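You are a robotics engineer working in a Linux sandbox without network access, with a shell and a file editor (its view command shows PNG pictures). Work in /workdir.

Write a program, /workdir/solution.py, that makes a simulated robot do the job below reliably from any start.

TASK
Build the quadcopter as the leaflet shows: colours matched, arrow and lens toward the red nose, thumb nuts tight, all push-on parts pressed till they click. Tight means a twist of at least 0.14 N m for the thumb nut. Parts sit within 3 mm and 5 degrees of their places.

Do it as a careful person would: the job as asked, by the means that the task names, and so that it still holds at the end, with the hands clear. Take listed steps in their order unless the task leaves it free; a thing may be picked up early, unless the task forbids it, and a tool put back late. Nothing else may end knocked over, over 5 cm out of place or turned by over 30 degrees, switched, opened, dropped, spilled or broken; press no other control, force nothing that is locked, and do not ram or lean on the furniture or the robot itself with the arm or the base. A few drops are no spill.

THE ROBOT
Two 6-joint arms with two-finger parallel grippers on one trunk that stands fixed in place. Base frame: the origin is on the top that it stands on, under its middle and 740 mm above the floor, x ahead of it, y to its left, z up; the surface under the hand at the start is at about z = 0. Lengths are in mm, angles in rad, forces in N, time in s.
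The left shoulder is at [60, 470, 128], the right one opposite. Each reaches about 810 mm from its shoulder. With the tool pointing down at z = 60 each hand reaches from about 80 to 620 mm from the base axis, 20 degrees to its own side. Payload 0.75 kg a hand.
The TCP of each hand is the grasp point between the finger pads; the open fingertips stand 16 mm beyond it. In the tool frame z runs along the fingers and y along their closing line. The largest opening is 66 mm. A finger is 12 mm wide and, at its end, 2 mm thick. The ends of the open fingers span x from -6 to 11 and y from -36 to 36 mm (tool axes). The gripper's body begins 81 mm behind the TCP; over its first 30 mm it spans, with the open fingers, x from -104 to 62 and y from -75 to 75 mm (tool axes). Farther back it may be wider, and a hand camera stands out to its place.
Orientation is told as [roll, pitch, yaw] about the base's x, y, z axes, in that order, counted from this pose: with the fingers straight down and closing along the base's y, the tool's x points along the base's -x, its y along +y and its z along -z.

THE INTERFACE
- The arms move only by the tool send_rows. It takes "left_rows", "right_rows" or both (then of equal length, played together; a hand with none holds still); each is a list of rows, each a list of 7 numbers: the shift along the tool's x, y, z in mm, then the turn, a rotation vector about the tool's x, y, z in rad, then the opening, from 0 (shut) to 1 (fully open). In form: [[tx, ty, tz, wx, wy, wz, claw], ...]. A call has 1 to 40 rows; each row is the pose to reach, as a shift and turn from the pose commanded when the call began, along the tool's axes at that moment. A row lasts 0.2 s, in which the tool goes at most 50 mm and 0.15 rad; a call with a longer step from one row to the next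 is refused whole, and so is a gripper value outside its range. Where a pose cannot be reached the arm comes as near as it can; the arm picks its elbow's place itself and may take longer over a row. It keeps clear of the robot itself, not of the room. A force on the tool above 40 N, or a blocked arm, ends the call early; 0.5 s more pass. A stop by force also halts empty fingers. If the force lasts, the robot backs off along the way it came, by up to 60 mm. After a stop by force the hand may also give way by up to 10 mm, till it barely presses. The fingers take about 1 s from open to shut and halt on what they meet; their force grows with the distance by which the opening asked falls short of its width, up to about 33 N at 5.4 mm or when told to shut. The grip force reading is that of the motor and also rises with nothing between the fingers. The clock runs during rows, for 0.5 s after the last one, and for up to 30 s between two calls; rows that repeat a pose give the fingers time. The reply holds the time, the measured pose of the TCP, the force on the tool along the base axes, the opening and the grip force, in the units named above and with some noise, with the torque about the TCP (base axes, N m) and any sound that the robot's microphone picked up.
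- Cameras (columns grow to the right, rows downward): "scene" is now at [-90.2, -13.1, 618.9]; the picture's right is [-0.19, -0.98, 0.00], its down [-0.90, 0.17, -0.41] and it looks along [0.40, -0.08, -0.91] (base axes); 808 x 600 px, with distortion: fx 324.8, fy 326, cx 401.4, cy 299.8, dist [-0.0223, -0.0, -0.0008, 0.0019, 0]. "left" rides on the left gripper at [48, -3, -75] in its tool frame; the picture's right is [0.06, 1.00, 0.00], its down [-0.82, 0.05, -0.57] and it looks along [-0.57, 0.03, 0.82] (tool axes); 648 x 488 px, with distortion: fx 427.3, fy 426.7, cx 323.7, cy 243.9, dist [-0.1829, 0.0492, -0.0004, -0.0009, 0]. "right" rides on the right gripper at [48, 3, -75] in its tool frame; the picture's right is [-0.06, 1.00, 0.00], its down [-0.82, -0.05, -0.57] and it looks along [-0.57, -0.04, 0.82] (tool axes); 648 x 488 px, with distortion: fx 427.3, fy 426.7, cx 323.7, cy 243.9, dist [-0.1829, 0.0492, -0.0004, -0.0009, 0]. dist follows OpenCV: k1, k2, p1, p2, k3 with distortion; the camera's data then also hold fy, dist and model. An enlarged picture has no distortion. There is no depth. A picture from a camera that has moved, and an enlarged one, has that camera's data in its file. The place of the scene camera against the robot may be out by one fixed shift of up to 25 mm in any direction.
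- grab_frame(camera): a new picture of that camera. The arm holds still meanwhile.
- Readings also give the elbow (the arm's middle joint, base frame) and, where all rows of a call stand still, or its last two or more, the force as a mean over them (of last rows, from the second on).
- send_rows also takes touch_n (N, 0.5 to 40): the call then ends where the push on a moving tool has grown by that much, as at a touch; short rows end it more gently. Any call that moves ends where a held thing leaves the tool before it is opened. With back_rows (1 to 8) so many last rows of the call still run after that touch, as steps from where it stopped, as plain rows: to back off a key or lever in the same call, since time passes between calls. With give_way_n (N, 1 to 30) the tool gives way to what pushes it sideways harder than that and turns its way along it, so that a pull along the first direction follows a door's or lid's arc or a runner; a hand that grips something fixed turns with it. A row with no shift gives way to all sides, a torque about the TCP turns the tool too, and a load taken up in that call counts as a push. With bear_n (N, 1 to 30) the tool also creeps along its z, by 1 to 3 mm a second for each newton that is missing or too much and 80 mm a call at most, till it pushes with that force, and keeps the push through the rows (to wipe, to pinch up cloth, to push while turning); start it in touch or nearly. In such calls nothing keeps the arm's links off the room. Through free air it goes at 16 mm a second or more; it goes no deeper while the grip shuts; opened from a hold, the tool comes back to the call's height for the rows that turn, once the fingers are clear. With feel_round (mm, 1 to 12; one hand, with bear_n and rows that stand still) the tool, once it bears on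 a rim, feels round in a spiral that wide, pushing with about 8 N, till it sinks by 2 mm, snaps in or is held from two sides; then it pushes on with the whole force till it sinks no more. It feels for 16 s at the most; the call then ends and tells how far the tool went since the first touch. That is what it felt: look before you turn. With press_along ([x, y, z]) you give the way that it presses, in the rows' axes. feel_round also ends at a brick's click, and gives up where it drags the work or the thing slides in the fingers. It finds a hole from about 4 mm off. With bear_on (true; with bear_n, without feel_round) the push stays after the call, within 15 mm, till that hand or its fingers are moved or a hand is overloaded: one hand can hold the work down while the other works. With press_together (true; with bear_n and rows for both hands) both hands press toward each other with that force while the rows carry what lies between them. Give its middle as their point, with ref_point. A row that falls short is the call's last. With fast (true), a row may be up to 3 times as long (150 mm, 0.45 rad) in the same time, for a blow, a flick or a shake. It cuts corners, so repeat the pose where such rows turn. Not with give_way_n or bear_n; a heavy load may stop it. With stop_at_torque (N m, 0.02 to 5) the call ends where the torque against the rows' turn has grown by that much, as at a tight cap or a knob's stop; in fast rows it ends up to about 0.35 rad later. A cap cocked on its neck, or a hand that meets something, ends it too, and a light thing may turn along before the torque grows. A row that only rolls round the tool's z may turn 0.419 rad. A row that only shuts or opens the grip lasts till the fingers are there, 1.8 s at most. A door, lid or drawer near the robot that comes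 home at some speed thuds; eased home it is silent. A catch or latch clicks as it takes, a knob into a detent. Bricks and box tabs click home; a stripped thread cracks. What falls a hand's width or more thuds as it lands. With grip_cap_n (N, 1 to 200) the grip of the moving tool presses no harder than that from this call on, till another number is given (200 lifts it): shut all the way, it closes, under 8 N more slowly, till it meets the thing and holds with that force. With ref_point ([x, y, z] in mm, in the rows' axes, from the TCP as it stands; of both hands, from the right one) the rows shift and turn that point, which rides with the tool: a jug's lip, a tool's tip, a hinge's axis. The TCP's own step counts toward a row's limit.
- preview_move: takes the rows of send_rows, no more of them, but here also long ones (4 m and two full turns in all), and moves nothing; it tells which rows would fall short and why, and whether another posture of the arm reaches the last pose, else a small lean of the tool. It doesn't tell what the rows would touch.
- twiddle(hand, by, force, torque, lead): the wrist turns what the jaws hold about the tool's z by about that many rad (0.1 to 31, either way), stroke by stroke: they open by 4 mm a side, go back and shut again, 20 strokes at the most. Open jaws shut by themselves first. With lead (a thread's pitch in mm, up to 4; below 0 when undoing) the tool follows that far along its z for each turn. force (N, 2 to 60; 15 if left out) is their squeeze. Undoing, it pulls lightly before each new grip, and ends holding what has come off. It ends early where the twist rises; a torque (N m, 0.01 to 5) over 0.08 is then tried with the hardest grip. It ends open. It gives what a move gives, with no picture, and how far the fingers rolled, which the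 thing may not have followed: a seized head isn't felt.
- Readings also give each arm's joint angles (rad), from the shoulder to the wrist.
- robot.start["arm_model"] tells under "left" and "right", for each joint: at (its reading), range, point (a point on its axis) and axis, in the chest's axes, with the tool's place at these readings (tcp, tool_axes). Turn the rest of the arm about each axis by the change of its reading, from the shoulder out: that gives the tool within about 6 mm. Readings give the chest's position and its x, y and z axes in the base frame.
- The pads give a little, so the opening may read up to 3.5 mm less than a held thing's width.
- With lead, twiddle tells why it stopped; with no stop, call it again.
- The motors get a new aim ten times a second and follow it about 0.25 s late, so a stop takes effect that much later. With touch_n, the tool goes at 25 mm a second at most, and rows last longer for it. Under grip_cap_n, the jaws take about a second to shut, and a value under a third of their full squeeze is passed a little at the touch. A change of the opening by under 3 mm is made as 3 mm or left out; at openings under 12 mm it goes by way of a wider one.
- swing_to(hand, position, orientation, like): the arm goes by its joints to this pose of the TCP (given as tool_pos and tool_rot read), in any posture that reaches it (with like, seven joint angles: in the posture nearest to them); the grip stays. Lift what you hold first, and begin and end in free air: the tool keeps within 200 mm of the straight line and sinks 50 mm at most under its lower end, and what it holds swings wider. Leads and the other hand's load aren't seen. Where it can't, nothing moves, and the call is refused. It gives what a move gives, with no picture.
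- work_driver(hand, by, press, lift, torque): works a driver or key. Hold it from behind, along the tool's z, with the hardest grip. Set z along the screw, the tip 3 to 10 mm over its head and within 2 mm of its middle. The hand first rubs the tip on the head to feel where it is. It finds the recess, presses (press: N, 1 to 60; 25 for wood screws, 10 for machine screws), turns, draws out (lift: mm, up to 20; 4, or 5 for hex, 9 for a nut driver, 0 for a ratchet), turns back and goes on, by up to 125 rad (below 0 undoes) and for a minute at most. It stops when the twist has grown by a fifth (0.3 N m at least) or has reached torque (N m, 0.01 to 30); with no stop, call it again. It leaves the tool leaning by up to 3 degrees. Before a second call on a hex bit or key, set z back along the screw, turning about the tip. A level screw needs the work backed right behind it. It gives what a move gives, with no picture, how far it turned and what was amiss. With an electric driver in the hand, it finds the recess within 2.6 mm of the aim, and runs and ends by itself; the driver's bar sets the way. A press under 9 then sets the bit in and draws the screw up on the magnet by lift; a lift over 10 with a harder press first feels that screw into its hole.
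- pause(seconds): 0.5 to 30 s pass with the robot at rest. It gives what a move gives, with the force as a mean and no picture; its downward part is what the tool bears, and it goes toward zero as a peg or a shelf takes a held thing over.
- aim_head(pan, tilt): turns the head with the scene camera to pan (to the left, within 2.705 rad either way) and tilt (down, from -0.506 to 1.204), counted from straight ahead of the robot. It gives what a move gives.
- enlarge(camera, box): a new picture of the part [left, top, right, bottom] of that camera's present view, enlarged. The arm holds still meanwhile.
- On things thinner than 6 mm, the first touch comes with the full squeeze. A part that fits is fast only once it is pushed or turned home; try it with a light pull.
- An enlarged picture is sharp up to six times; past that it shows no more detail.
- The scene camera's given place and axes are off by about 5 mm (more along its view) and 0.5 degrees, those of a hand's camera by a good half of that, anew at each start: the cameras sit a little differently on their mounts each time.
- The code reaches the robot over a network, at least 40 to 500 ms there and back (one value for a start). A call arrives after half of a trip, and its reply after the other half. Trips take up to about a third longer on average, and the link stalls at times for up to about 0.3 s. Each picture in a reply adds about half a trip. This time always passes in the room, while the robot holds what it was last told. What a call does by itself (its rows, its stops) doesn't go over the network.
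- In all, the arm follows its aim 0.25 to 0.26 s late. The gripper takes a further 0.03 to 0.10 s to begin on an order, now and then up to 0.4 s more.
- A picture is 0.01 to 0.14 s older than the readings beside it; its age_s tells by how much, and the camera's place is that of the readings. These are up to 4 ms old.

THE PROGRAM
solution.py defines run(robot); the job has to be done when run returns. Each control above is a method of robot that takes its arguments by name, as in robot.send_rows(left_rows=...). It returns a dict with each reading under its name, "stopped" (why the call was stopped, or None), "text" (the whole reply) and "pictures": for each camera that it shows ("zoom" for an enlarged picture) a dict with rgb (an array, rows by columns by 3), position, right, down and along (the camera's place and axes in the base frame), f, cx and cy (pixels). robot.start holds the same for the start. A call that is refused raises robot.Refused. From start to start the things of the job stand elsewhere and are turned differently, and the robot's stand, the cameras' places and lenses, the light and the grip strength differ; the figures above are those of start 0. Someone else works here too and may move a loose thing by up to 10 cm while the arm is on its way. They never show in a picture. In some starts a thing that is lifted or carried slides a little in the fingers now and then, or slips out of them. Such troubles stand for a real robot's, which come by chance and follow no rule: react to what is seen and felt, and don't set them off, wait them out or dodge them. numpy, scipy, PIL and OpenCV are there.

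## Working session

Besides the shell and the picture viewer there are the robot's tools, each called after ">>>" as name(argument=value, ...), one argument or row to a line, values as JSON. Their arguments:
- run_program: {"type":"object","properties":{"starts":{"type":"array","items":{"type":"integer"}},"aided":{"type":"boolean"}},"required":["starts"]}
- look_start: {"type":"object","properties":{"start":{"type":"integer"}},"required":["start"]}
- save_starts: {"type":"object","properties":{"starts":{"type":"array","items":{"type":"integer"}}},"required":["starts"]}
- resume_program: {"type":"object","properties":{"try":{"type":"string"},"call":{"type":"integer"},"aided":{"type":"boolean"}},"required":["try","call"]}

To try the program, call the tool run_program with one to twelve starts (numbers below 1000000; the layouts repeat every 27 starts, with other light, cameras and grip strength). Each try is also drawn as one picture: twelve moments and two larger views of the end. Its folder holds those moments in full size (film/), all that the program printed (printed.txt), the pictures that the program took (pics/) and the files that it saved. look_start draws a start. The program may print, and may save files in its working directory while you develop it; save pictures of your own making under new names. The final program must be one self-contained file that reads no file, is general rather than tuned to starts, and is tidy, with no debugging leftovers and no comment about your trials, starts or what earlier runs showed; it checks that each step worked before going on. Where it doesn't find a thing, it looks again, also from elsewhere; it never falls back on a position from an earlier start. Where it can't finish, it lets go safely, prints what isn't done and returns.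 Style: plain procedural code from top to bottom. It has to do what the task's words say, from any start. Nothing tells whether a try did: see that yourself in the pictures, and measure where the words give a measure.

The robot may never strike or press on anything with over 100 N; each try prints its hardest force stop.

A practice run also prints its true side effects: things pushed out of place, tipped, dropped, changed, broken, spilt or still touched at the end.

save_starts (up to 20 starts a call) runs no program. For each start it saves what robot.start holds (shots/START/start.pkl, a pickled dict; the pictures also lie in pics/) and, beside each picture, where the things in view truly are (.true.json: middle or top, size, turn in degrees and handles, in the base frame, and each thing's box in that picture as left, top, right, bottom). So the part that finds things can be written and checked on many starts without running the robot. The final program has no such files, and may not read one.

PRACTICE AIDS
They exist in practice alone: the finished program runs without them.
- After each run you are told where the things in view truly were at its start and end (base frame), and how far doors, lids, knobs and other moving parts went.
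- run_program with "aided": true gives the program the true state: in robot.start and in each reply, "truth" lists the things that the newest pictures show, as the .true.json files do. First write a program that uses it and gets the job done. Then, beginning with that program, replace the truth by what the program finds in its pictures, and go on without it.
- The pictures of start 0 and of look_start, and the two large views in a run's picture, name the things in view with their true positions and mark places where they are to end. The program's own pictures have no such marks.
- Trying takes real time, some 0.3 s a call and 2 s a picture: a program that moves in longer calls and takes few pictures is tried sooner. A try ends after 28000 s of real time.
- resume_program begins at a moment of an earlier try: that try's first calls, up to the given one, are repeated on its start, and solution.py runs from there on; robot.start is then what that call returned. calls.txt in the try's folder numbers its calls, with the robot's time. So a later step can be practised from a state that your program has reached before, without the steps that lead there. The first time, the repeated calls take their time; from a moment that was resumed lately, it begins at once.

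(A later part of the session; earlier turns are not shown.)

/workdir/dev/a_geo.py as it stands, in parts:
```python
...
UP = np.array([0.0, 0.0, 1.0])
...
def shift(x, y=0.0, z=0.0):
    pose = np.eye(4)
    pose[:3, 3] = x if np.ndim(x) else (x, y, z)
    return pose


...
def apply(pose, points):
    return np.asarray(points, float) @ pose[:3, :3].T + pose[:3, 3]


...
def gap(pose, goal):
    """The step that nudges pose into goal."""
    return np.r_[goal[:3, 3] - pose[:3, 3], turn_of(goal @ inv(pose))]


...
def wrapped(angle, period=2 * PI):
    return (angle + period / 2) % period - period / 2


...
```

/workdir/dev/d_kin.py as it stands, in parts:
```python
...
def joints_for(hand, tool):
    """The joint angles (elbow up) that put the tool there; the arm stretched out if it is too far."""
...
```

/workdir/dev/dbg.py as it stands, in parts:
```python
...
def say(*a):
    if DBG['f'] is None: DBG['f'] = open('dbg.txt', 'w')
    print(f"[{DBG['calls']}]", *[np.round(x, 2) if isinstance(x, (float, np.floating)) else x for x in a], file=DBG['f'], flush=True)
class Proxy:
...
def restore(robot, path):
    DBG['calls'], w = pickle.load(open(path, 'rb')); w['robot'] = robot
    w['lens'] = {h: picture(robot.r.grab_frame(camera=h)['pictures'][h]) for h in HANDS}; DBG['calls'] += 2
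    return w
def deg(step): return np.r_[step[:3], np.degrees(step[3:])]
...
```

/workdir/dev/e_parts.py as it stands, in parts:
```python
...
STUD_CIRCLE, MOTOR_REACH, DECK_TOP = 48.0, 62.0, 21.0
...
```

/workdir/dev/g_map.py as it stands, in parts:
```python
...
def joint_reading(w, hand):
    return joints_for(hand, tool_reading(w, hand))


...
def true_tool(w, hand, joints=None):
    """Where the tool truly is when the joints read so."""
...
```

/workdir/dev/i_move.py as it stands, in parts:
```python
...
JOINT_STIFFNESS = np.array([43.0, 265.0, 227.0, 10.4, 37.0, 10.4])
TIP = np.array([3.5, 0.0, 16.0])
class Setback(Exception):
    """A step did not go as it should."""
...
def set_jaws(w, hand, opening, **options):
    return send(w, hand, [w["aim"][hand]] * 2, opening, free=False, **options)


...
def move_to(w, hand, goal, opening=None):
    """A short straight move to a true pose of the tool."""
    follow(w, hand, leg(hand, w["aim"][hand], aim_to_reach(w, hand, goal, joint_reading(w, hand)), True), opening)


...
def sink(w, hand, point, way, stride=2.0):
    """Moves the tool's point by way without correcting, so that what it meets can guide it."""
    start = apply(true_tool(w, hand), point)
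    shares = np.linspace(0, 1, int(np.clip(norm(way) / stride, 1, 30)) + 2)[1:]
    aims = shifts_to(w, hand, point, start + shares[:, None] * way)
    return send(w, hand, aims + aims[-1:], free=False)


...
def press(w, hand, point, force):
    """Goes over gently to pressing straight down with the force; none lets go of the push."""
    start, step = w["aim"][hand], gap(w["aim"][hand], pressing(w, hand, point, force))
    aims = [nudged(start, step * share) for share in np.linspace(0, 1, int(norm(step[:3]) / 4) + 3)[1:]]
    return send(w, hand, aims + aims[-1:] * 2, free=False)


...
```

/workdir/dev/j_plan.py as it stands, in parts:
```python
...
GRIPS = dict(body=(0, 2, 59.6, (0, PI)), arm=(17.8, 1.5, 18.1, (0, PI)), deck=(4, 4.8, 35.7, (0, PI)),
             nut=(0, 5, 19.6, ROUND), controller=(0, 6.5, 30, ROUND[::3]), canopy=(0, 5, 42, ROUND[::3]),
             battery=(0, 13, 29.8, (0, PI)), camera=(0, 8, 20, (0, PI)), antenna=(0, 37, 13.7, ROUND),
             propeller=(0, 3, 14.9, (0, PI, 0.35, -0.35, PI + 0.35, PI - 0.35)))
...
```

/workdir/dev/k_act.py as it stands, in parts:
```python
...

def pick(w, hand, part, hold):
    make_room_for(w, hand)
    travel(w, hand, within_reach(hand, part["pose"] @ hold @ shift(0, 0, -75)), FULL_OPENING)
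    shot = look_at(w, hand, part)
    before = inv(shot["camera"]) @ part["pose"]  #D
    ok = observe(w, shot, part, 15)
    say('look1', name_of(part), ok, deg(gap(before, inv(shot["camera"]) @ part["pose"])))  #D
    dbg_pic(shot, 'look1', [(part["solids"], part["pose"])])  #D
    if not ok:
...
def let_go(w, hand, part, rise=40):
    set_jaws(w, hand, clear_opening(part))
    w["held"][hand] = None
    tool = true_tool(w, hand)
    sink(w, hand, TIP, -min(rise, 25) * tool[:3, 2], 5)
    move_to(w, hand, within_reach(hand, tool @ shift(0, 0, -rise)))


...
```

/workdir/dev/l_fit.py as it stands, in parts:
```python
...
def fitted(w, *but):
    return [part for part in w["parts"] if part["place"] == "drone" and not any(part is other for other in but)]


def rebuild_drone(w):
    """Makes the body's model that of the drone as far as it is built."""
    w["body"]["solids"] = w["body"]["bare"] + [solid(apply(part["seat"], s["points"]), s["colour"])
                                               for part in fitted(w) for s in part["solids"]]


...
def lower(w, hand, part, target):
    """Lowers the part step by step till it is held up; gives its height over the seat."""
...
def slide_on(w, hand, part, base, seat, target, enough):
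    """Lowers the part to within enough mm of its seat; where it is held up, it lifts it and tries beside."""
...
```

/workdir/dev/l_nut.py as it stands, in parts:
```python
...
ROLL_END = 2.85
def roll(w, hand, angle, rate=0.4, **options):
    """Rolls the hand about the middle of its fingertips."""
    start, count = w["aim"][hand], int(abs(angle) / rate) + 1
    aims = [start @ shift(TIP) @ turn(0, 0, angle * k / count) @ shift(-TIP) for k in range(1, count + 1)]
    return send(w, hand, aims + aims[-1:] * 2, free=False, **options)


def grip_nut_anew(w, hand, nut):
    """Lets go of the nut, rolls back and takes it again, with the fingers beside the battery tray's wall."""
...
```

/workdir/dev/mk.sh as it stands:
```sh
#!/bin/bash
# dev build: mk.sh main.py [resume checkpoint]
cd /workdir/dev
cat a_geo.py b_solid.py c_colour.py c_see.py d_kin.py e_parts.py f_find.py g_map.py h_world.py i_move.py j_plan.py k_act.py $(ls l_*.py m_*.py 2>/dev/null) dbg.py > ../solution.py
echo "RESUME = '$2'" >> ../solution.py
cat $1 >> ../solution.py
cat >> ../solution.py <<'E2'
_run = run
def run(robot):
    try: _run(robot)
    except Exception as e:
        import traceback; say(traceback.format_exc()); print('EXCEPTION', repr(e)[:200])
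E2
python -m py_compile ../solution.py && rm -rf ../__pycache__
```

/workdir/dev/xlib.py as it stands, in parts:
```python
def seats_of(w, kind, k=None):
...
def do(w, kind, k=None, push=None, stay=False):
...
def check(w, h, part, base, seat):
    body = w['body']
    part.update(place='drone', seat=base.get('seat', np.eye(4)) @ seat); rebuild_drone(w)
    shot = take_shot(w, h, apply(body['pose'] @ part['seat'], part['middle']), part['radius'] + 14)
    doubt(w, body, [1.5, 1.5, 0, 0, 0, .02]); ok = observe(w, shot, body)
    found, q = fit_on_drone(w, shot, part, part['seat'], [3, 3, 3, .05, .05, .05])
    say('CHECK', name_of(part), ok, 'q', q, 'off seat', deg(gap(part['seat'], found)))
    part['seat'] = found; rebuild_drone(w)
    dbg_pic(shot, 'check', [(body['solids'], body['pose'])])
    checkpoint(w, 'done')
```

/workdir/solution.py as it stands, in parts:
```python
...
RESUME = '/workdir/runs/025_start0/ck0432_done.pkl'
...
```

```bash
cd /workdir/dev; cat >> l_nut.py <<'E'
def twist_on(w, hand):
    """The twist that the hand puts on the nut, from the torque reading and from how far the wrist trails."""
    lag = wrapped(joints_for(hand, w["aim"][hand])[5] - joint_reading(w, hand)[5])
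    return (w["reply"][hand + "_ft_torque"][2] + JOINT_STIFFNESS[5] * lag) / 2


def stroke(w, hand, brisk):
    """One stroke on the nut while pressing the drone to the mat; gives the greatest twist if it ended tight."""
    press(w, hand, TIP, 7)
    if brisk and not roll(w, hand, ROLL_END - joint_reading(w, hand)[5], stop_at_torque=0.18):
        press(w, hand, TIP, 7)
    twists = []
    while joint_reading(w, hand)[5] < ROLL_END - 0.1:
        if not gripping(w, hand, "nut"):
            return 0.0
        roll(w, hand, min(0.1 if twists else 0.3, ROLL_END - joint_reading(w, hand)[5]))
        twist = twist_on(w, hand)
        say('    twist', twist, 'j6', joint_reading(w, hand)[5], 'tip z', apply(true_tool(w, hand), TIP)[2] - DECK_TOP)  #D
        twists = twists + [twist] if twist > 0.14 or max(twists, default=0) > 0.2 else []
        if len(twists) > 2 and (min(twists[-2:]) > 0.27 or len(twists) > 11 or twist < max(twists) - 0.11):
            roll(w, hand, -twist / JOINT_STIFFNESS[5])
            return np.mean(sorted(twists)[-2:])
    return 0.0


def screw_down(w, hand, nut):
    """Runs a nut that sits on its stud down till it is tight."""
    for count in range(14):
        twist = stroke(w, hand, count < 5 and nut["seat"][2, 3] > DECK_TOP + 1.6)
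        say('stroke', count, 'twist', twist)  #D
        if twist > 0.22:
            return
        grip_nut_anew(w, hand, nut)
    raise Setback("a nut does not get tight")


E
python - <<'E'
s=open('k_act.py').read()
s=s.replace('def pick(','''def gripping(w, hand, kind):
    return -4.5 < w["reply"][hand + "_opening"] - GRIPS[kind][2] < 2.5


def pick(''');open('k_act.py','w').write(s)
E
cat > x15b.py <<'E'
def do_nut(w, k):
    body = w['body']
    h, target, seat = do(w, 'nut', k, stay=True); part = w['held'][h]
    slide_on(w, h, part, body, seat, target, 4.6)
    part.update(place='drone', seat=shift(0, 0, 3.8) @ seat); w['held'][h] = None; rebuild_drone(w)
    screw_down(w, h, part)
    press(w, h, TIP, 0); set_jaws(w, h, 25); sink(w, h, TIP, 12 * UP, 5); move_to(w, h, shift(0, 0, 35) @ true_tool(w, h))
    check(w, h, part, body, seat)
def run(robot):
    robot = Proxy(robot); w = restore(robot, RESUME); body = w['body']
    for p in fitted(w): p['seat'] = seats_of(w, p['kind'], p['corner'])[1][0]
    rebuild_drone(w)
    for k in range(4): do_nut(w, k)
    h, target, seat = do(w, 'controller', stay=True); part = w['held'][h]
    say('lowered', lower(w, h, part, target))
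    for f in (6, 10, 14, 18, 22, 26):
        press(w, h, TIP, f); say('pressed', f, deg(gap(target, true_tool(w, h) @ part['grip'])), w['reply'][h + '_wrist_force'])
    press(w, h, TIP, 0); let_go(w, h, part, 45); check(w, h, part, seats_of(w, 'controller')[0], seat)
E
sed -i "s/\[3, 3, 3, .05, .05, .05\])/[.4, .4, 3, .04, .04, .04])/; s/    part\['seat'\] = found; rebuild_drone(w)/    part['seat'] = fit_on_drone(w, shot, part, part['seat'], [.3, .3, .1, .002, .002, .015])[0]; rebuild_drone(w)/" xlib.py
cat xlib.py x15b.py > x15.py; ./mk.sh x15.py /workdir/runs/025_start0/ck0432_done.pkl
```

```text
(no output)
```

>>> resume_program(
  try="025_start0",
  call=432,
)

```text
start 0: the program ran to its end; ended at 1371 s after 487 calls; force stops 1, the hardest at 40 N; side effects: none; picture: runs/032_start0/film.png
truly, at the start (base frame, mm): drone body middle [252.0, -108.0, 15.0], turned -107.0 degrees; motor arm middle [131.0, 43.0, 19.0], turned 54.0 degrees; motor arm middle [169.0, 251.0, 19.0], turned 90.0 degrees; motor arm middle [221.0, 121.0, 19.0], turned 78.0 degrees; motor arm middle [259.0, 291.0, 19.0], turned 104.0 degrees; top deck middle [370.0, 213.0, 7.0], turned -177.0 degrees; flight controller middle [220.0, -245.0, 7.0], turned -118.0 degrees; canopy middle [383.0, -108.0, 12.0], turned -154.0 degrees; battery pack middle [219.0, -314.0, 13.0], turned -58.0 degrees; drone camera middle [157.0, -335.0, 11.0], turned 19.0 degrees; antenna middle [221.0, 6.0, 8.0], turned -30.0 degrees; propeller middle [274.0, -598.0, 9.0], turned 107.0 degrees; propeller middle [237.0, -451.0, 9.0], turned 145.0 degrees; propeller middle [331.0, -520.0, 9.0], turned -78.0 degrees; propeller middle [383.0, -410.0, 9.0], turned -158.0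 degrees; thumb nut middle [315.0, -226.0, 7.0], turned 107.0 degrees
truly, at the end (base frame, mm): drone body middle [188.0, -14.0, 15.0], turned -92.0 degrees; motor arm middle [150.0, 45.0, 22.0], turned 132.0 degrees; motor arm middle [263.0, 42.0, 22.0], turned 46.0 degrees; motor arm middle [261.0, -73.0, 22.0], turned -44.0 degrees; motor arm middle [145.0, -69.0, 22.0], turned -138.0 degrees; top deck middle [222.0, -15.0, 24.0], turned -92.0 degrees; flight controller middle [220.0, -245.0, 7.0], turned -118.0 degrees; canopy middle [383.0, -108.0, 12.0], turned -154.0 degrees; battery pack middle [219.0, -314.0, 13.0], turned -58.0 degrees; drone camera middle [157.0, -335.0, 11.0], turned 19.0 degrees; antenna middle [353.0, -301.0, 23.0], turned 91.0 degrees; propeller middle [274.0, -598.0, 9.0], turned 107.0 degrees; propeller middle [237.0, -451.0, 9.0], turned 145.0 degrees; thumb nut middle [237.0, -50.0, 27.0], turned 27.0 degrees; thumb nut middle [240.0, 18.0, 31.0], turned 109.0 degrees; thumb nut middle [85.0, -322.0, 7.0], turned -5.0 degrees
EXCEPTION Setback('the right hand met something')
```

```bash
cd /workdir/runs/032_start0; grep -v "look\|observe\|twist 0\.0\|twist 0\.1[0-3]\|twist -\|twist 0.1 \|vantage\|grip\|off nom\|closed\|  lower\|over seat\|drone True" dbg.txt | cut -c1-160
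```

```text
[434] ===== nut 0.0 right lean 0.0
[461] at mouth [-0.16 -0.33 -0.93 -0.5   0.27  0.  ]
[461] CHECKPOINT mouth cpu 2 real 19
[468]    nudge [ 0.65  0.89  2.74  0.03  0.21 -0.1 ]
[468] attempt 0 height 2.74
[475] drone turned True -0.64 nut 0.7 3.88
[490] drone turned True 359.44 nut 0.68 3.64
[500] drone turned True 0.13 nut 0.71 3.13
[511] drone turned True -0.09 nut 0.73 2.73
[522] drone turned True -0.15 nut 0.69 2.27
[553] drone turned True -0.38 nut 0.67 1.49
[572]     twist 0.17 j6 1.32 tip z 6.15
[573]     twist 0.27 j6 1.42 tip z 6.17
[574]     twist 0.29 j6 1.52 tip z 5.85
[575] stroke 6 twist 0.28
[581] CHECK nut True q 0.6 off seat [ 0.03  0.15  0.4  -0.74 -0.38  0.1 ]
[581] CHECKPOINT done cpu 4 real 168
[581] ===== nut 0.0 right lean 0.0
[609] at mouth [ 0.03 -0.55 -0.95 -0.18  0.35  0.01]
[609] CHECKPOINT mouth cpu 5 real 185
[616]    nudge [ 0.35  0.75  3.31  0.45  0.08 -0.13]
[616] attempt 0 height 3.31
[623] drone turned True 0.24 nut 0.63 4.0
[636] drone turned True 0.0 nut 0.66 3.35
[648] drone turned True -0.1 nut 0.63 3.22
[660] drone turned True -0.47 nut 0.67 2.67
[672] drone turned True 0.05 nut 0.62 2.2
[696] drone turned True -0.39 nut 0.65 1.52
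[720] drone turned True -0.29 nut 0.63 1.15
[744] drone turned True -0.43 nut 0.59 0.74
[768] drone turned True -0.18 nut 0.58 0.27
[794] drone turned True 0.06 nut 0.63 -0.23
[811]     twist 0.17 j6 2.38 tip z 6.96
[812]     twist 0.25 j6 2.48 tip z 6.97
[813]     twist 0.27 j6 2.58 tip z 6.96
[814]     twist 0.33 j6 2.67 tip z 6.87
[815] stroke 10 twist 0.3
[821] CHECK nut True q 0.68 off seat [ 0.01  0.09 -0.18 -0.53 -0.67 -0.1 ]
[821] CHECKPOINT done cpu 8 real 454
[821] ===== nut 0.0 right lean 0.0
[836] drone False [ 0.  0.  0.  0.  0. -0.]
[840] drone False [ 0.  0.  0. -0.  0. -0.]
[845] at mouth [-0.49 -0.21  0.02 -0.02  0.2  -0.16]
[845] CHECKPOINT mouth cpu 9 real 472
[850]    nudge [ 0.43  0.5   7.04  1.34 -0.44  0.34]
[850] attempt 0 height 7.04
[853] drone False [ 0.  0.  0.  0. -0.  0.]
[860]    nudge [ 0.06  1.94  6.31  0.12 -0.48 -0.09]
[860] attempt 1 height 6.31
[868]    nudge [ 0.77  1.31  6.49  0.98 -0.35  0.01]
[868] attempt 2 height 6.49
[871] drone False [ 0.  0.  0. -0. -0. -0.]
[878]    nudge [ 0.69  1.63  6.15  0.34 -0.17  0.06]
[878] attempt 3 height 6.15
[887]    nudge [-0.11  0.59  3.    1.37 -0.67  0.  ]
[887] attempt 4 height 3.0
[894] drone turned True -0.07 nut 0.66 5.27
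[909] drone turned True -0.2 nut 0.7 4.79
[919] send_rows TEXT stopped in row 2 (right hand): the force on the tool passed its limit at 40 N (the readings are from after the stop); the commanded pose is
[919] Traceback (most recent call last):
  File "solution.py", line 1670, in run
    try: _run(robot)
         ~~~~^^^^^^^
  File "solution.py", line 1662, in run
    for k in range(4): do_nut(w, k)
                       ~~~~~~^^^^^^
  File "solution.py", line 1655, in do_nut
    screw_down(w, h, part)
    ~~~~~~~~~~^^^^^^^^^^^^
  File "solution.py", line 1543, in screw_down
    ~~~~~~~~~~~~~^^^^^^^^^^^^^^
    steer(w, hand, TIP, shift(tips) @ turn(0, 0, yaw_of(tool @ FINGERS_DOWN)) @ FINGERS_DOWN @ shift(-TIP), 0.7, 5)
    ~~~~~^^^^^^^^^^^^^^^^^^^^^^^^^^^^^^^^^^^^^^^^^^^^^^^^^^^^^^^^^^^^^^^^^^^^^^^^^^^^^^^^^^^^^^^^^^^^^^^^^^^^^^^^^^
  File "solution.py", line 949, in steer
    miss = step_to(w, hand, point, start + (place - start) * share, twist=twist)
  File "solution.py", line 937, in step_to
    raise Setback(f"the {hand} hand met something")
<run_path>.Setback: the right hand met something
```

```bash
cd /workdir/dev; ls -la; wc -l *.py; cat mk.sh
```

```text
total 572
drwxr-xr-x 2 agent agent   4096 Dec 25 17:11 .
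drwxr-xr-x 7 agent agent   4096 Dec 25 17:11 ..
-rw-r--r-- 1 agent agent   1700 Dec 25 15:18 a_geo.py
-rw-r--r-- 1 agent agent   1823 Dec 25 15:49 b_solid.py
-rw-r--r-- 1 agent agent  14558 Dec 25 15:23 ba.pkl
-rw-r--r-- 1 agent agent   4076 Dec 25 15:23 ba.py
-rw-r--r-- 1 agent agent   1696 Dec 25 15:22 c_colour.py
-rw-r--r-- 1 agent agent   8839 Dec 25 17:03 c_see.py
-rw-r--r-- 1 agent agent 179082 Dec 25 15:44 cal.pkl
-rw-r--r-- 1 agent agent   2473 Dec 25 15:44 cal1.py
-rw-r--r-- 1 agent agent   2156 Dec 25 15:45 cal2.py
-rw-r--r-- 1 agent agent    843 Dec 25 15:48 cal3.py
-rw-r--r-- 1 agent agent   2325 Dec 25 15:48 d_kin.py
-rw-r--r-- 1 agent agent   2961 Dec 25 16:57 dbg.py
-rw-r--r-- 1 agent agent    912 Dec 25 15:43 det1.py
-rw-r--r-- 1 agent agent    732 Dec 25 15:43 det2.py
-rw-r--r-- 1 agent agent   1244 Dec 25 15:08 e1.py
-rw-r--r-- 1 agent agent   1781 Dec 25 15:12 e2.py
-rw-r--r-- 1 agent agent    736 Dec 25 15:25 e3.py
-rw-r--r-- 1 agent agent   1605 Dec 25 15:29 e4.py
-rw-r--r-- 1 agent agent   1058 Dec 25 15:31 e5.py
-rw-r--r-- 1 agent agent   2171 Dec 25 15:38 e6.py
-rw-r--r-- 1 agent agent   1687 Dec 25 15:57 e7.py
-rw-r--r-- 1 agent agent   5970 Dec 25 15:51 e_parts.py
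-rw-r--r-- 1 agent agent   6480 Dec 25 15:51 f_find.py
-rw-r--r-- 1 agent agent   3845 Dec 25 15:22 fing.py
-rw-r--r-- 1 agent agent    529 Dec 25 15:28 fr.py
-rw-r--r-- 1 agent agent    495 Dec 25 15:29 fr2.py
-rw-r--r-- 1 agent agent    261 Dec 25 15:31 fr3.py
-rw-r--r-- 1 agent agent  11513 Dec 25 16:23 g_map.py
-rw-r--r-- 1 agent agent    937 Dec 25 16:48 h_world.py
-rw-r--r-- 1 agent agent   9056 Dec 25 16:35 i_move.py
-rw-r--r-- 1 agent agent   3791 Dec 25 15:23 ini.py
-rw-r--r-- 1 agent agent  10152 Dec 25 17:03 j_plan.py
-rw-r--r-- 1 agent agent   5972 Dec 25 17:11 k_act.py
-rw-r--r-- 1 agent agent    893 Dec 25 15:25 kin1.py
-rw-r--r-- 1 agent agent   6649 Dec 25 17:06 l_fit.py
-rw-r--r-- 1 agent agent   3317 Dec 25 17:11 l_nut.py
-rw-r--r-- 1 agent agent    903 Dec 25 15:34 lay.py
-rw-r--r-- 1 agent agent   1042 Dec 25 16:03 lf.py
-rwxr-xr-x 1 agent agent    576 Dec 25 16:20 mk.sh
-rw-r--r-- 1 agent agent    540 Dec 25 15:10 mont.py
-rw-r--r-- 1 agent agent   2054 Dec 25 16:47 off.py
-rw-r--r-- 1 agent agent   5595 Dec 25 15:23 pm.py
-rw-r--r-- 1 agent agent  11322 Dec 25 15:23 poses.pkl
-rw-r--r-- 1 agent agent   1093 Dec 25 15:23 rep.py
-rw-r--r-- 1 agent agent    575 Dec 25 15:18 stats.py
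-rw-r--r-- 1 agent agent   1581 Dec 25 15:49 sv1.py
-rw-r--r-- 1 agent agent    675 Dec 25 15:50 sv2.py
-rw-r--r-- 1 agent agent    666 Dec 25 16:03 v.py
-rw-r--r-- 1 agent agent   1593 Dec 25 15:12 x0.py
-rw-r--r-- 1 agent agent    841 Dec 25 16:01 x1.py
-rw-r--r-- 1 agent agent   5780 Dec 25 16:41 x10.py
-rw-r--r-- 1 agent agent   2112 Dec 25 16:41 x10b.py
-rw-r--r-- 1 agent agent   4871 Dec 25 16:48 x11.py
-rw-r--r-- 1 agent agent   1203 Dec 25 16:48 x11b.py
-rw-r--r-- 1 agent agent   4731 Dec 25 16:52 x12.py
-rw-r--r-- 1 agent agent   1063 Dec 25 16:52 x12b.py
-rw-r--r-- 1 agent agent   5769 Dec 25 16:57 x13.py
-rw-r--r-- 1 agent agent   2101 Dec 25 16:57 x13b.py
-rw-r--r-- 1 agent agent   5080 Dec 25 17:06 x14.py
-rw-r--r-- 1 agent agent   1412 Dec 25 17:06 x14b.py
-rw-r--r-- 1 agent agent   4796 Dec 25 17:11 x15.py
-rw-r--r-- 1 agent agent   1055 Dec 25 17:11 x15b.py
-rw-r--r-- 1 agent agent   2475 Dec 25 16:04 x2.py
-rw-r--r-- 1 agent agent   1393 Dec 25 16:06 x3.py
-rw-r--r-- 1 agent agent   1320 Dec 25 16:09 x4.py
-rw-r--r-- 1 agent agent   2592 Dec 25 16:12 x5.py
-rw-r--r-- 1 agent agent   1000 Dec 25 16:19 x6.py
-rw-r--r-- 1 agent agent   3921 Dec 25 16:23 x7.py
-rw-r--r-- 1 agent agent   5207 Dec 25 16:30 x8.py
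-rw-r--r-- 1 agent agent   1549 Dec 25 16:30 x8b.py
-rw-r--r-- 1 agent agent   3794 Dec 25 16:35 x9.py
-rw-r--r-- 1 agent agent    126 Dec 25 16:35 x9b.py
-rw-r--r-- 1 agent agent   3741 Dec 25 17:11 xlib.py
    64 a_geo.py
    39 b_solid.py
    64 ba.py
    36 c_colour.py
   155 c_see.py
    42 cal1.py
    31 cal2.py
    18 cal3.py
    49 d_kin.py
    44 dbg.py
    17 det1.py
    17 det2.py
    30 e1.py
    43 e2.py
    14 e3.py
    32 e4.py
    22 e5.py
    32 e6.py
    28 e7.py
   117 e_parts.py
   118 f_find.py
    63 fing.py
    12 fr.py
     8 fr2.py
     4 fr3.py
   233 g_map.py
    17 h_world.py
   201 i_move.py
    66 ini.py
   193 j_plan.py
   130 k_act.py
    16 kin1.py
   122 l_fit.py
    72 l_nut.py
    19 lay.py
    16 lf.py
     9 mont.py
    32 off.py
    73 pm.py
    20 rep.py
    12 stats.py
    30 sv1.py
    11 sv2.py
    13 v.py
    32 x0.py
    18 x1.py
    90 x10.py
    32 x10b.py
    77 x11.py
    19 x11b.py
    70 x12.py
    12 x12b.py
    87 x13.py
    29 x13b.py
    79 x14.py
    21 x14b.py
    76 x15.py
    18 x15b.py
    47 x2.py
    21 x3.py
    18 x4.py
    47 x5.py
    20 x6.py
    66 x7.py
    81 x8.py
    23 x8b.py
    62 x9.py
     4 x9b.py
    58 xlib.py
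  3491 total
#!/bin/bash
# dev build: mk.sh main.py [resume checkpoint]
cd /workdir/dev
cat a_geo.py b_solid.py c_colour.py c_see.py d_kin.py e_parts.py f_find.py g_map.py h_world.py i_move.py j_plan.py k_act.py $(ls l_*.py m_*.py 2>/dev/null) dbg.py > ../solution.py
echo "RESUME = '$2'" >> ../solution.py
cat $1 >> ../solution.py
cat >> ../solution.py <<'E2'
_run = run
def run(robot):
    try: _run(robot)
    except Exception as e:
        import traceback; say(traceback.format_exc()); print('EXCEPTION', repr(e)[:200])
E2
python -m py_compile ../solution.py && rm -rf ../__pycache__
```

```bash
cd /workdir/dev; cat a_geo.py b_solid.py c_colour.py c_see.py
```

```text
"""Builds the quadcopter of the leaflet with two arms, guided by the hand cameras.

Poses are 4 x 4 matrices, lengths are in mm. Every part is modelled as a few convex solids whose
outlines are fitted to the pictures; the same fits teach how far the arms lie off their readings.
"""
import cv2
import numpy as np
from scipy.ndimage import gaussian_filter1d
from scipy.spatial import ConvexHull
from scipy.spatial.transform import Rotation

PI = np.pi
UP = np.array([0.0, 0.0, 1.0])
HANDS = ("left", "right")
inv = np.linalg.inv
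norm = np.linalg.norm


# ---------------------------------------------------------------- poses

def shift(x, y=0.0, z=0.0):
    pose = np.eye(4)
    pose[:3, 3] = x if np.ndim(x) else (x, y, z)
    return pose


def turn(x, y=0.0, z=0.0):
    pose = np.eye(4)
    pose[:3, :3] = cv2.Rodrigues(np.array(x if np.ndim(x) else (x, y, z), float))[0]
    return pose


def turn_of(pose):
    return Rotation.from_matrix(pose[:3, :3]).as_rotvec()


def apply(pose, points):
    return np.asarray(points, float) @ pose[:3, :3].T + pose[:3, 3]


def nudged(pose, step):
    """The pose shifted by step[:3] and turned about its own origin by step[3:], in base axes."""
    out = turn(step[3:]) @ pose
    out[:3, 3] = pose[:3, 3] + step[:3]
    return out


def gap(pose, goal):
    """The step that nudges pose into goal."""
    return np.r_[goal[:3, 3] - pose[:3, 3], turn_of(goal @ inv(pose))]


def yaw_of(pose):
    return np.arctan2(pose[1, 0] - pose[0, 1], pose[0, 0] + pose[1, 1])


def wrapped(angle, period=2 * PI):
    return (angle + period / 2) % period - period / 2


def unit(vectors):
    return vectors / np.maximum(norm(vectors, axis=-1, keepdims=True), 1e-9)


# ---------------------------------------------------------------- shapes

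def solid(points, colour):
    """A convex solid: its corners, face planes and edges (two ends and two face normals each)."""
    points = np.array(points, float)
    hull = ConvexHull(points)
    planes, face = np.unique(np.round(hull.equations, 4) + 0.0, axis=0, return_inverse=True)
    edges = [np.r_[points[tri[k - 1]], points[tri[k - 2]], hull.equations[i, :3], hull.equations[j, :3]]
             for i, tri in enumerate(hull.simplices) for k, j in enumerate(hull.neighbors[i])
             if j > i and face[i] != face[j]]
    middle = (points.min(0) + points.max(0)) / 2
    return dict(points=points, planes=planes, edges=np.array(edges), colour=colour,
                middle=middle, radius=norm(points - middle, axis=1).max())


def depth_in(solids, points):
    """How deep the deepest of the points lies in the solids; negative: about how far outside."""
    return max(-(points @ s["planes"][:, :3].T + s["planes"][:, 3]).max(1).min() for s in solids)


def block(x0, x1, y0, y1, z0, z1, bevel=0.0):
    low, high = np.array([x0, y0, z0], float), np.array([x1, y1, z1], float)
    signs = np.array([(i, j, k) for i in (-1, 1) for j in (-1, 1) for k in (-1, 1)])
    return np.vstack([(low + high) / 2 + signs * ((high - low) / 2 - bevel * (1 - axis)) for axis in np.eye(3)])


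def lathe(profile, x=0.0, y=0.0, sides=20):
    angles = np.arange(sides) * 2 * PI / sides
    return np.array([(x + r * np.cos(a), y + r * np.sin(a), z) for r, z in profile for a in angles])


def drum(r, z0, z1, x=0.0, y=0.0, bevel=0.0):
    return lathe([(r - bevel, z0), (r, z0 + bevel), (r, z1 - bevel), (r - bevel, z1)], x, y)


def slab(corners, z0, z1):
    return np.array([(x, s * y, z) for x, y in corners for s in (-1, 1) for z in (z0, z1)])


# ---------------------------------------------------------------- colours

MAT_RGB = np.array([126.0, 150.0, 123.0])
# hue and its tolerance (degrees), range of saturation, range of brightness
HUES = dict(orange=(-33, 20, 0.11, 1, 25, 300), red=(-2, 15, 0.15, 1, 25, 300), yellow=(-70, 22, 0.11, 1, 40, 300),
            purple=(64, 30, 0.07, 1, 20, 300), blue=(122, 25, 0.10, 1, 20, 300), green=(-146, 25, 0.15, 1, 20, 300),
            mat=(-130, 32, 0.045, 0.16, 45, 300), black=(0, 999, -1, 0.12, -50, 78), grey=(0, 75, -1, 0.12, 60, 300),
            white=(0, 999, -1, 0.07, 150, 300))
DARK = ["black", "finger"]


def ramp(value, width):
    return np.clip(0.5 + value / width, 0, 1)


def likeness(rgb, colour):
    """How well (0 to 1) white-balanced pixels match a named colour."""
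    hue, tolerance, sat_low, sat_high, dim, bright = HUES[colour]
    total = rgb.sum(-1)
    u, v = (rgb[..., 0] - rgb[..., 1]) / (total + 30), (rgb[..., 2] - rgb[..., 1]) / (total + 30)
    sat = np.hypot(u, v)
    like = ramp(tolerance - np.abs(wrapped(np.degrees(np.arctan2(v, u)) - hue, 360)), 12)
    if colour == "grey":
        like = ramp(u + v + 0.06, 0.05)
    return (like * ramp(sat - sat_low, 0.04) * ramp(sat_high - sat, 0.04)
            * ramp(total / 3 - dim, 24) * ramp(bright - total / 3, 24))


def white_balance(rgb):
    """Gains that bring the mat in a picture to its usual colour."""
    pixels = rgb[::4, ::4].reshape(-1, 3)
    red, green, blue = pixels.T
    mat = pixels[(green > 60) & (green > 1.03 * red) & (green < 1.45 * red) & (green > 1.07 * blue) & (green < 1.6 * blue)]
    return (MAT_RGB / np.median(mat, 0) if len(mat) > 200 else np.ones(3)).astype(np.float32)


# ---------------------------------------------------------------- seeing

def picture(raw):
    """A camera picture with its lens data."""
    rgb = raw["rgb"].astype(np.float32)
    return dict(rgb=rgb, f=raw["f"], fy=raw.get("fy", raw["f"]), cx=raw["cx"], cy=raw["cy"],
                dist=np.array(raw.get("dist", np.zeros(5)), float), gain=white_balance(rgb))


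def to_pixels(pic, rays):
    """Pixel positions of rays given as (x / z, y / z) in the camera's frame."""
    x, y = rays[..., 0], rays[..., 1]
    k1, k2, p1, p2, _ = pic["dist"]
    r2 = x * x + y * y
    radial = 1 + r2 * (k1 + r2 * k2)
    return np.stack([pic["cx"] + pic["f"] * (x * radial + 2 * p1 * x * y + p2 * (r2 + 2 * x * x)),
                     pic["cy"] + pic["fy"] * (y * radial + 2 * p2 * x * y + p1 * (r2 + 2 * y * y))], -1)


def to_rays(pic, pixels):
    lens = np.array([[pic["f"], 0, pic["cx"]], [0, pic["fy"], pic["cy"]], [0, 0, 1]])
    return cv2.undistortPoints(np.array(pixels, float).reshape(-1, 1, 2), lens, pic["dist"]).reshape(-1, 2)


def in_frame(pic, pixels, margin):
    rows, cols = pic["rgb"].shape[:2]
    return ((pixels > margin) & (pixels < (cols - 1 - margin, rows - 1 - margin))).all(-1)


def first_hits(things, rays):
    """Depth and running number of the first solid on each ray; things are (solids, pose in the camera)."""
    depth, which, number = np.full(len(rays), np.inf), np.full(len(rays), -1), 0
    rays = np.c_[rays, np.ones(len(rays))]
    square = (rays * rays).sum(1)
    for solids, pose in things:
        eye, ways = inv(pose)[:3, 3], rays @ pose[:3, :3]
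        for s in solids:
            to_middle = s["middle"] - eye
            near = np.flatnonzero(to_middle @ to_middle - (ways @ to_middle) ** 2 / square < s["radius"] ** 2)
            if len(near):
                slope = ways[near] @ s["planes"][:, :3].T
                t = -(s["planes"][:, :3] @ eye + s["planes"][:, 3]) / np.where(slope == 0, 1e-12, slope)
                enter, leave = np.where(slope < 0, t, 0).max(1), np.where(slope < 0, np.inf, t).min(1)
                hit = (enter < leave) & (enter < depth[near])
                depth[near[hit]], which[near[hit]] = enter[hit], number
            number += 1
    return depth, which


def outline(pic, solids, pose, others=(), step=5.0):
    """Visible points on the solids' outlines, about step pixels apart; poses are in the camera's frame."""
    eye = inv(pose)[:3, 3]
    edges = np.vstack([s["edges"] for s in solids])
    owner = np.repeat(np.arange(len(solids)), [len(s["edges"]) for s in solids])
    sight = edges[:, :3] - eye
    rim = ((sight * edges[:, 6:9]).sum(1) > 0) != ((sight * edges[:, 9:]).sum(1) > 0)
    a, b = apply(pose, edges[:, :3]), apply(pose, edges[:, 3:6])
    rim &= (a[:, 2] > 8) & (b[:, 2] > 8)
    edges, owner, a, b = edges[rim], owner[rim], a[rim], b[rim]
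    along = b[:, :2] / b[:, 2:] - a[:, :2] / a[:, 2:]
    length = np.minimum(norm(along, axis=1) * pic["f"], 1500)
    ends = np.cumsum(length)
    marks = np.arange(step / 2, length.sum(), step)
    i = np.searchsorted(ends, marks)
    points = edges[i, 3:6] + (edges[i, :3] - edges[i, 3:6]) * ((ends[i] - marks) / length[i])[:, None]
    seen = apply(pose, points)
    rays, owner = seen[:, :2] / seen[:, 2:], owner[i]
    normals = unit(along[i, ::-1] * (1, -1))
    centres = apply(pose, [s["points"].mean(0) for s in solids])[owner]
    outward = (normals * (seen[:, 2:] * rays - centres[:, :2] + rays * (centres[:, 2:] - seen[:, 2:]))).sum(1)
    normals *= np.sign(outward)[:, None]
    keep = in_frame(pic, to_pixels(pic, rays), 4) & (norm(rays, axis=1) < 1.3)
    points, rays, normals, owner, depth = points[keep], rays[keep], normals[keep], owner[keep], seen[keep, 2]
    things = [(solids, pose), *others]
    colours = np.array([s["colour"] for group, _ in things for s in group] + ["mat"])
    hit_depth, hit = first_hits(things, np.vstack([rays + normals * d / pic["f"] for d in (-0.7, 2.0)]))
    inner, outer = colours[hit].reshape(2, -1)
    keep = (hit[:len(rays)] == owner) & (inner != outer) & (hit_depth[len(rays):] > depth * (1 - 8 / pic["f"]) - 1)
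    keep &= (inner != "vague") & (inner != "side") & (outer != "vague") & ~(np.isin(inner, DARK) & np.isin(outer, DARK))
    return dict(points=points[keep], rays=rays[keep], normals=normals[keep], owner=owner[keep],
                inner=inner[keep], outer=outer[keep])


def edge_candidates(pic, rim, reach):
    """Up to four likely edges across each outline point: their offsets in pixels and their merits."""
    offsets = np.arange(-reach - 4, reach + 5)
    line = rim["rays"][:, None] + rim["normals"][:, None] * offsets[:, None] / pic["f"]
    sideways = rim["normals"][:, None, ::-1] * (1, -1) / pic["f"]
    profile = 0
    for k in (-1.2, 0, 1.2):
        pixels = to_pixels(pic, line + k * sideways).astype(np.float32)
        profile = profile + cv2.remap(pic["rgb"], pixels, None, cv2.INTER_CUBIC, borderMode=cv2.BORDER_REPLICATE) / 3
    slope = norm(gaussian_filter1d(profile, 0.9, axis=1, order=1), axis=2)
    inner, outer = np.ones((2, *slope.shape))
    for colour in set(rim["inner"]) & set(HUES):
        rows = rim["inner"] == colour
        like = likeness(profile[rows] * pic["gain"], colour)
        inner[rows] = 0.08 + 0.92 * like
        outer[rows] = 1 - 0.92 * like
    for colour in set(rim["outer"]) & set(HUES):
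        rows = rim["outer"] == colour
        like = likeness(profile[rows] * pic["gain"], colour)
        outer[rows] *= 0.4 + 0.6 * like
        inner[rows] *= 1 - 0.6 * like * ~np.isin(rim["inner"][rows], ["steel"])[:, None]
    before, here, after = slope[:, 3:-5], slope[:, 4:-4], slope[:, 5:-3]
    merit = ((here >= before) & (here > after)) * here ** 2 / (here ** 2 + 6.0 ** 2)
    merit = merit * np.maximum(inner[:, 1:-7], inner[:, 2:-6]) * np.maximum(outer[:, 7:-1], outer[:, 6:-2])
    merit *= np.sqrt(here / np.maximum(cv2.dilate(here, np.ones((1, 9))), 1e-6))
    place = offsets[4:-4] + np.clip((after - before) / (2 * (2 * here - before - after) + 1e-6), -0.5, 0.5)
    best = np.argsort(-merit, axis=1)[:, :4]
    return np.take_along_axis(place, best, 1), np.take_along_axis(merit, best, 1)


def edge_slopes(view, pose, points, normals, focal):
    """The outline points' rays, their pixels per mm, and how a nudge of the pose moves them across their edges."""
    seen = apply(view @ pose, points)
    rays, scale = seen[:, :2] / seen[:, 2:], focal / seen[:, 2]
    pull = (np.c_[normals, -(normals * rays).sum(1)] * scale[:, None]) @ view[:3, :3]
    return rays, scale, np.c_[pull, np.cross(points @ pose[:3, :3].T, pull)]


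def fit(pics, camera, solids, pose, spread, others=(), reaches=(14, 6, 3), axes=None, prior=None):
    """Moves pose till the solids' outlines lie on the pictures' edges.

    spread tells how far (mm, rad, along axes) the pose may be from prior. Returns the pose, the share of
    the outline that was found, the number of outline points and the information matrix of the pictures.
    """
    prior = pose if prior is None else prior
    basis = np.kron(np.eye(2), np.eye(3) if axes is None else axes[:3, :3])
    stiffness = basis @ np.diag(1 / np.square(spread)) @ basis.T
    view = inv(camera)
    others = [(group, view @ place) for group, place in others]
    for reach in reaches:
        columns = []
        for pic in pics:
            rim = outline(pic, solids, view @ pose, others, 7.0 if reach > 6 else 4.0)
            if len(rim["rays"]):
                columns.append((rim["points"], rim["rays"], rim["normals"], np.full(len(rim["rays"]), pic["f"]),
                                np.isin(rim["inner"], list(HUES)), *edge_candidates(pic, rim, reach)))
        if sum(len(c[0]) for c in columns) < 8:
            return pose, 0.0, 0, np.zeros((6, 6))
        points, rays, normals, focal, coloured, places, merits = (np.concatenate(c) for c in zip(*columns))
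        for width in np.geomspace(reach * 0.7, max(reach * 0.2, 0.8), 5):
            now, scale, slopes = edge_slopes(view, pose, points, normals, focal)
            misses = places - (((now - rays) * normals).sum(1) * focal)[:, None]
            weights = merits / (1 + misses ** 2 / (width ** 2 + (0.12 * scale[:, None]) ** 2)) ** 2
            best = weights.argmax(1)[:, None]
            miss, found = np.take_along_axis(misses, best, 1)[:, 0], np.take_along_axis(weights, best, 1)[:, 0]
            weight = found / (0.16 + (0.08 * scale) ** 2 + 0.1 * width ** 2) * min(1, 60 / len(points))
            information = slopes.T * weight @ slopes
            pose = nudged(pose, np.linalg.solve(information + stiffness,
                                                slopes.T * weight @ miss + stiffness @ gap(pose, prior)))
    return pose, float(np.average(np.minimum(found * 2, 1), weights=0.2 + coloured)), len(found), information
```

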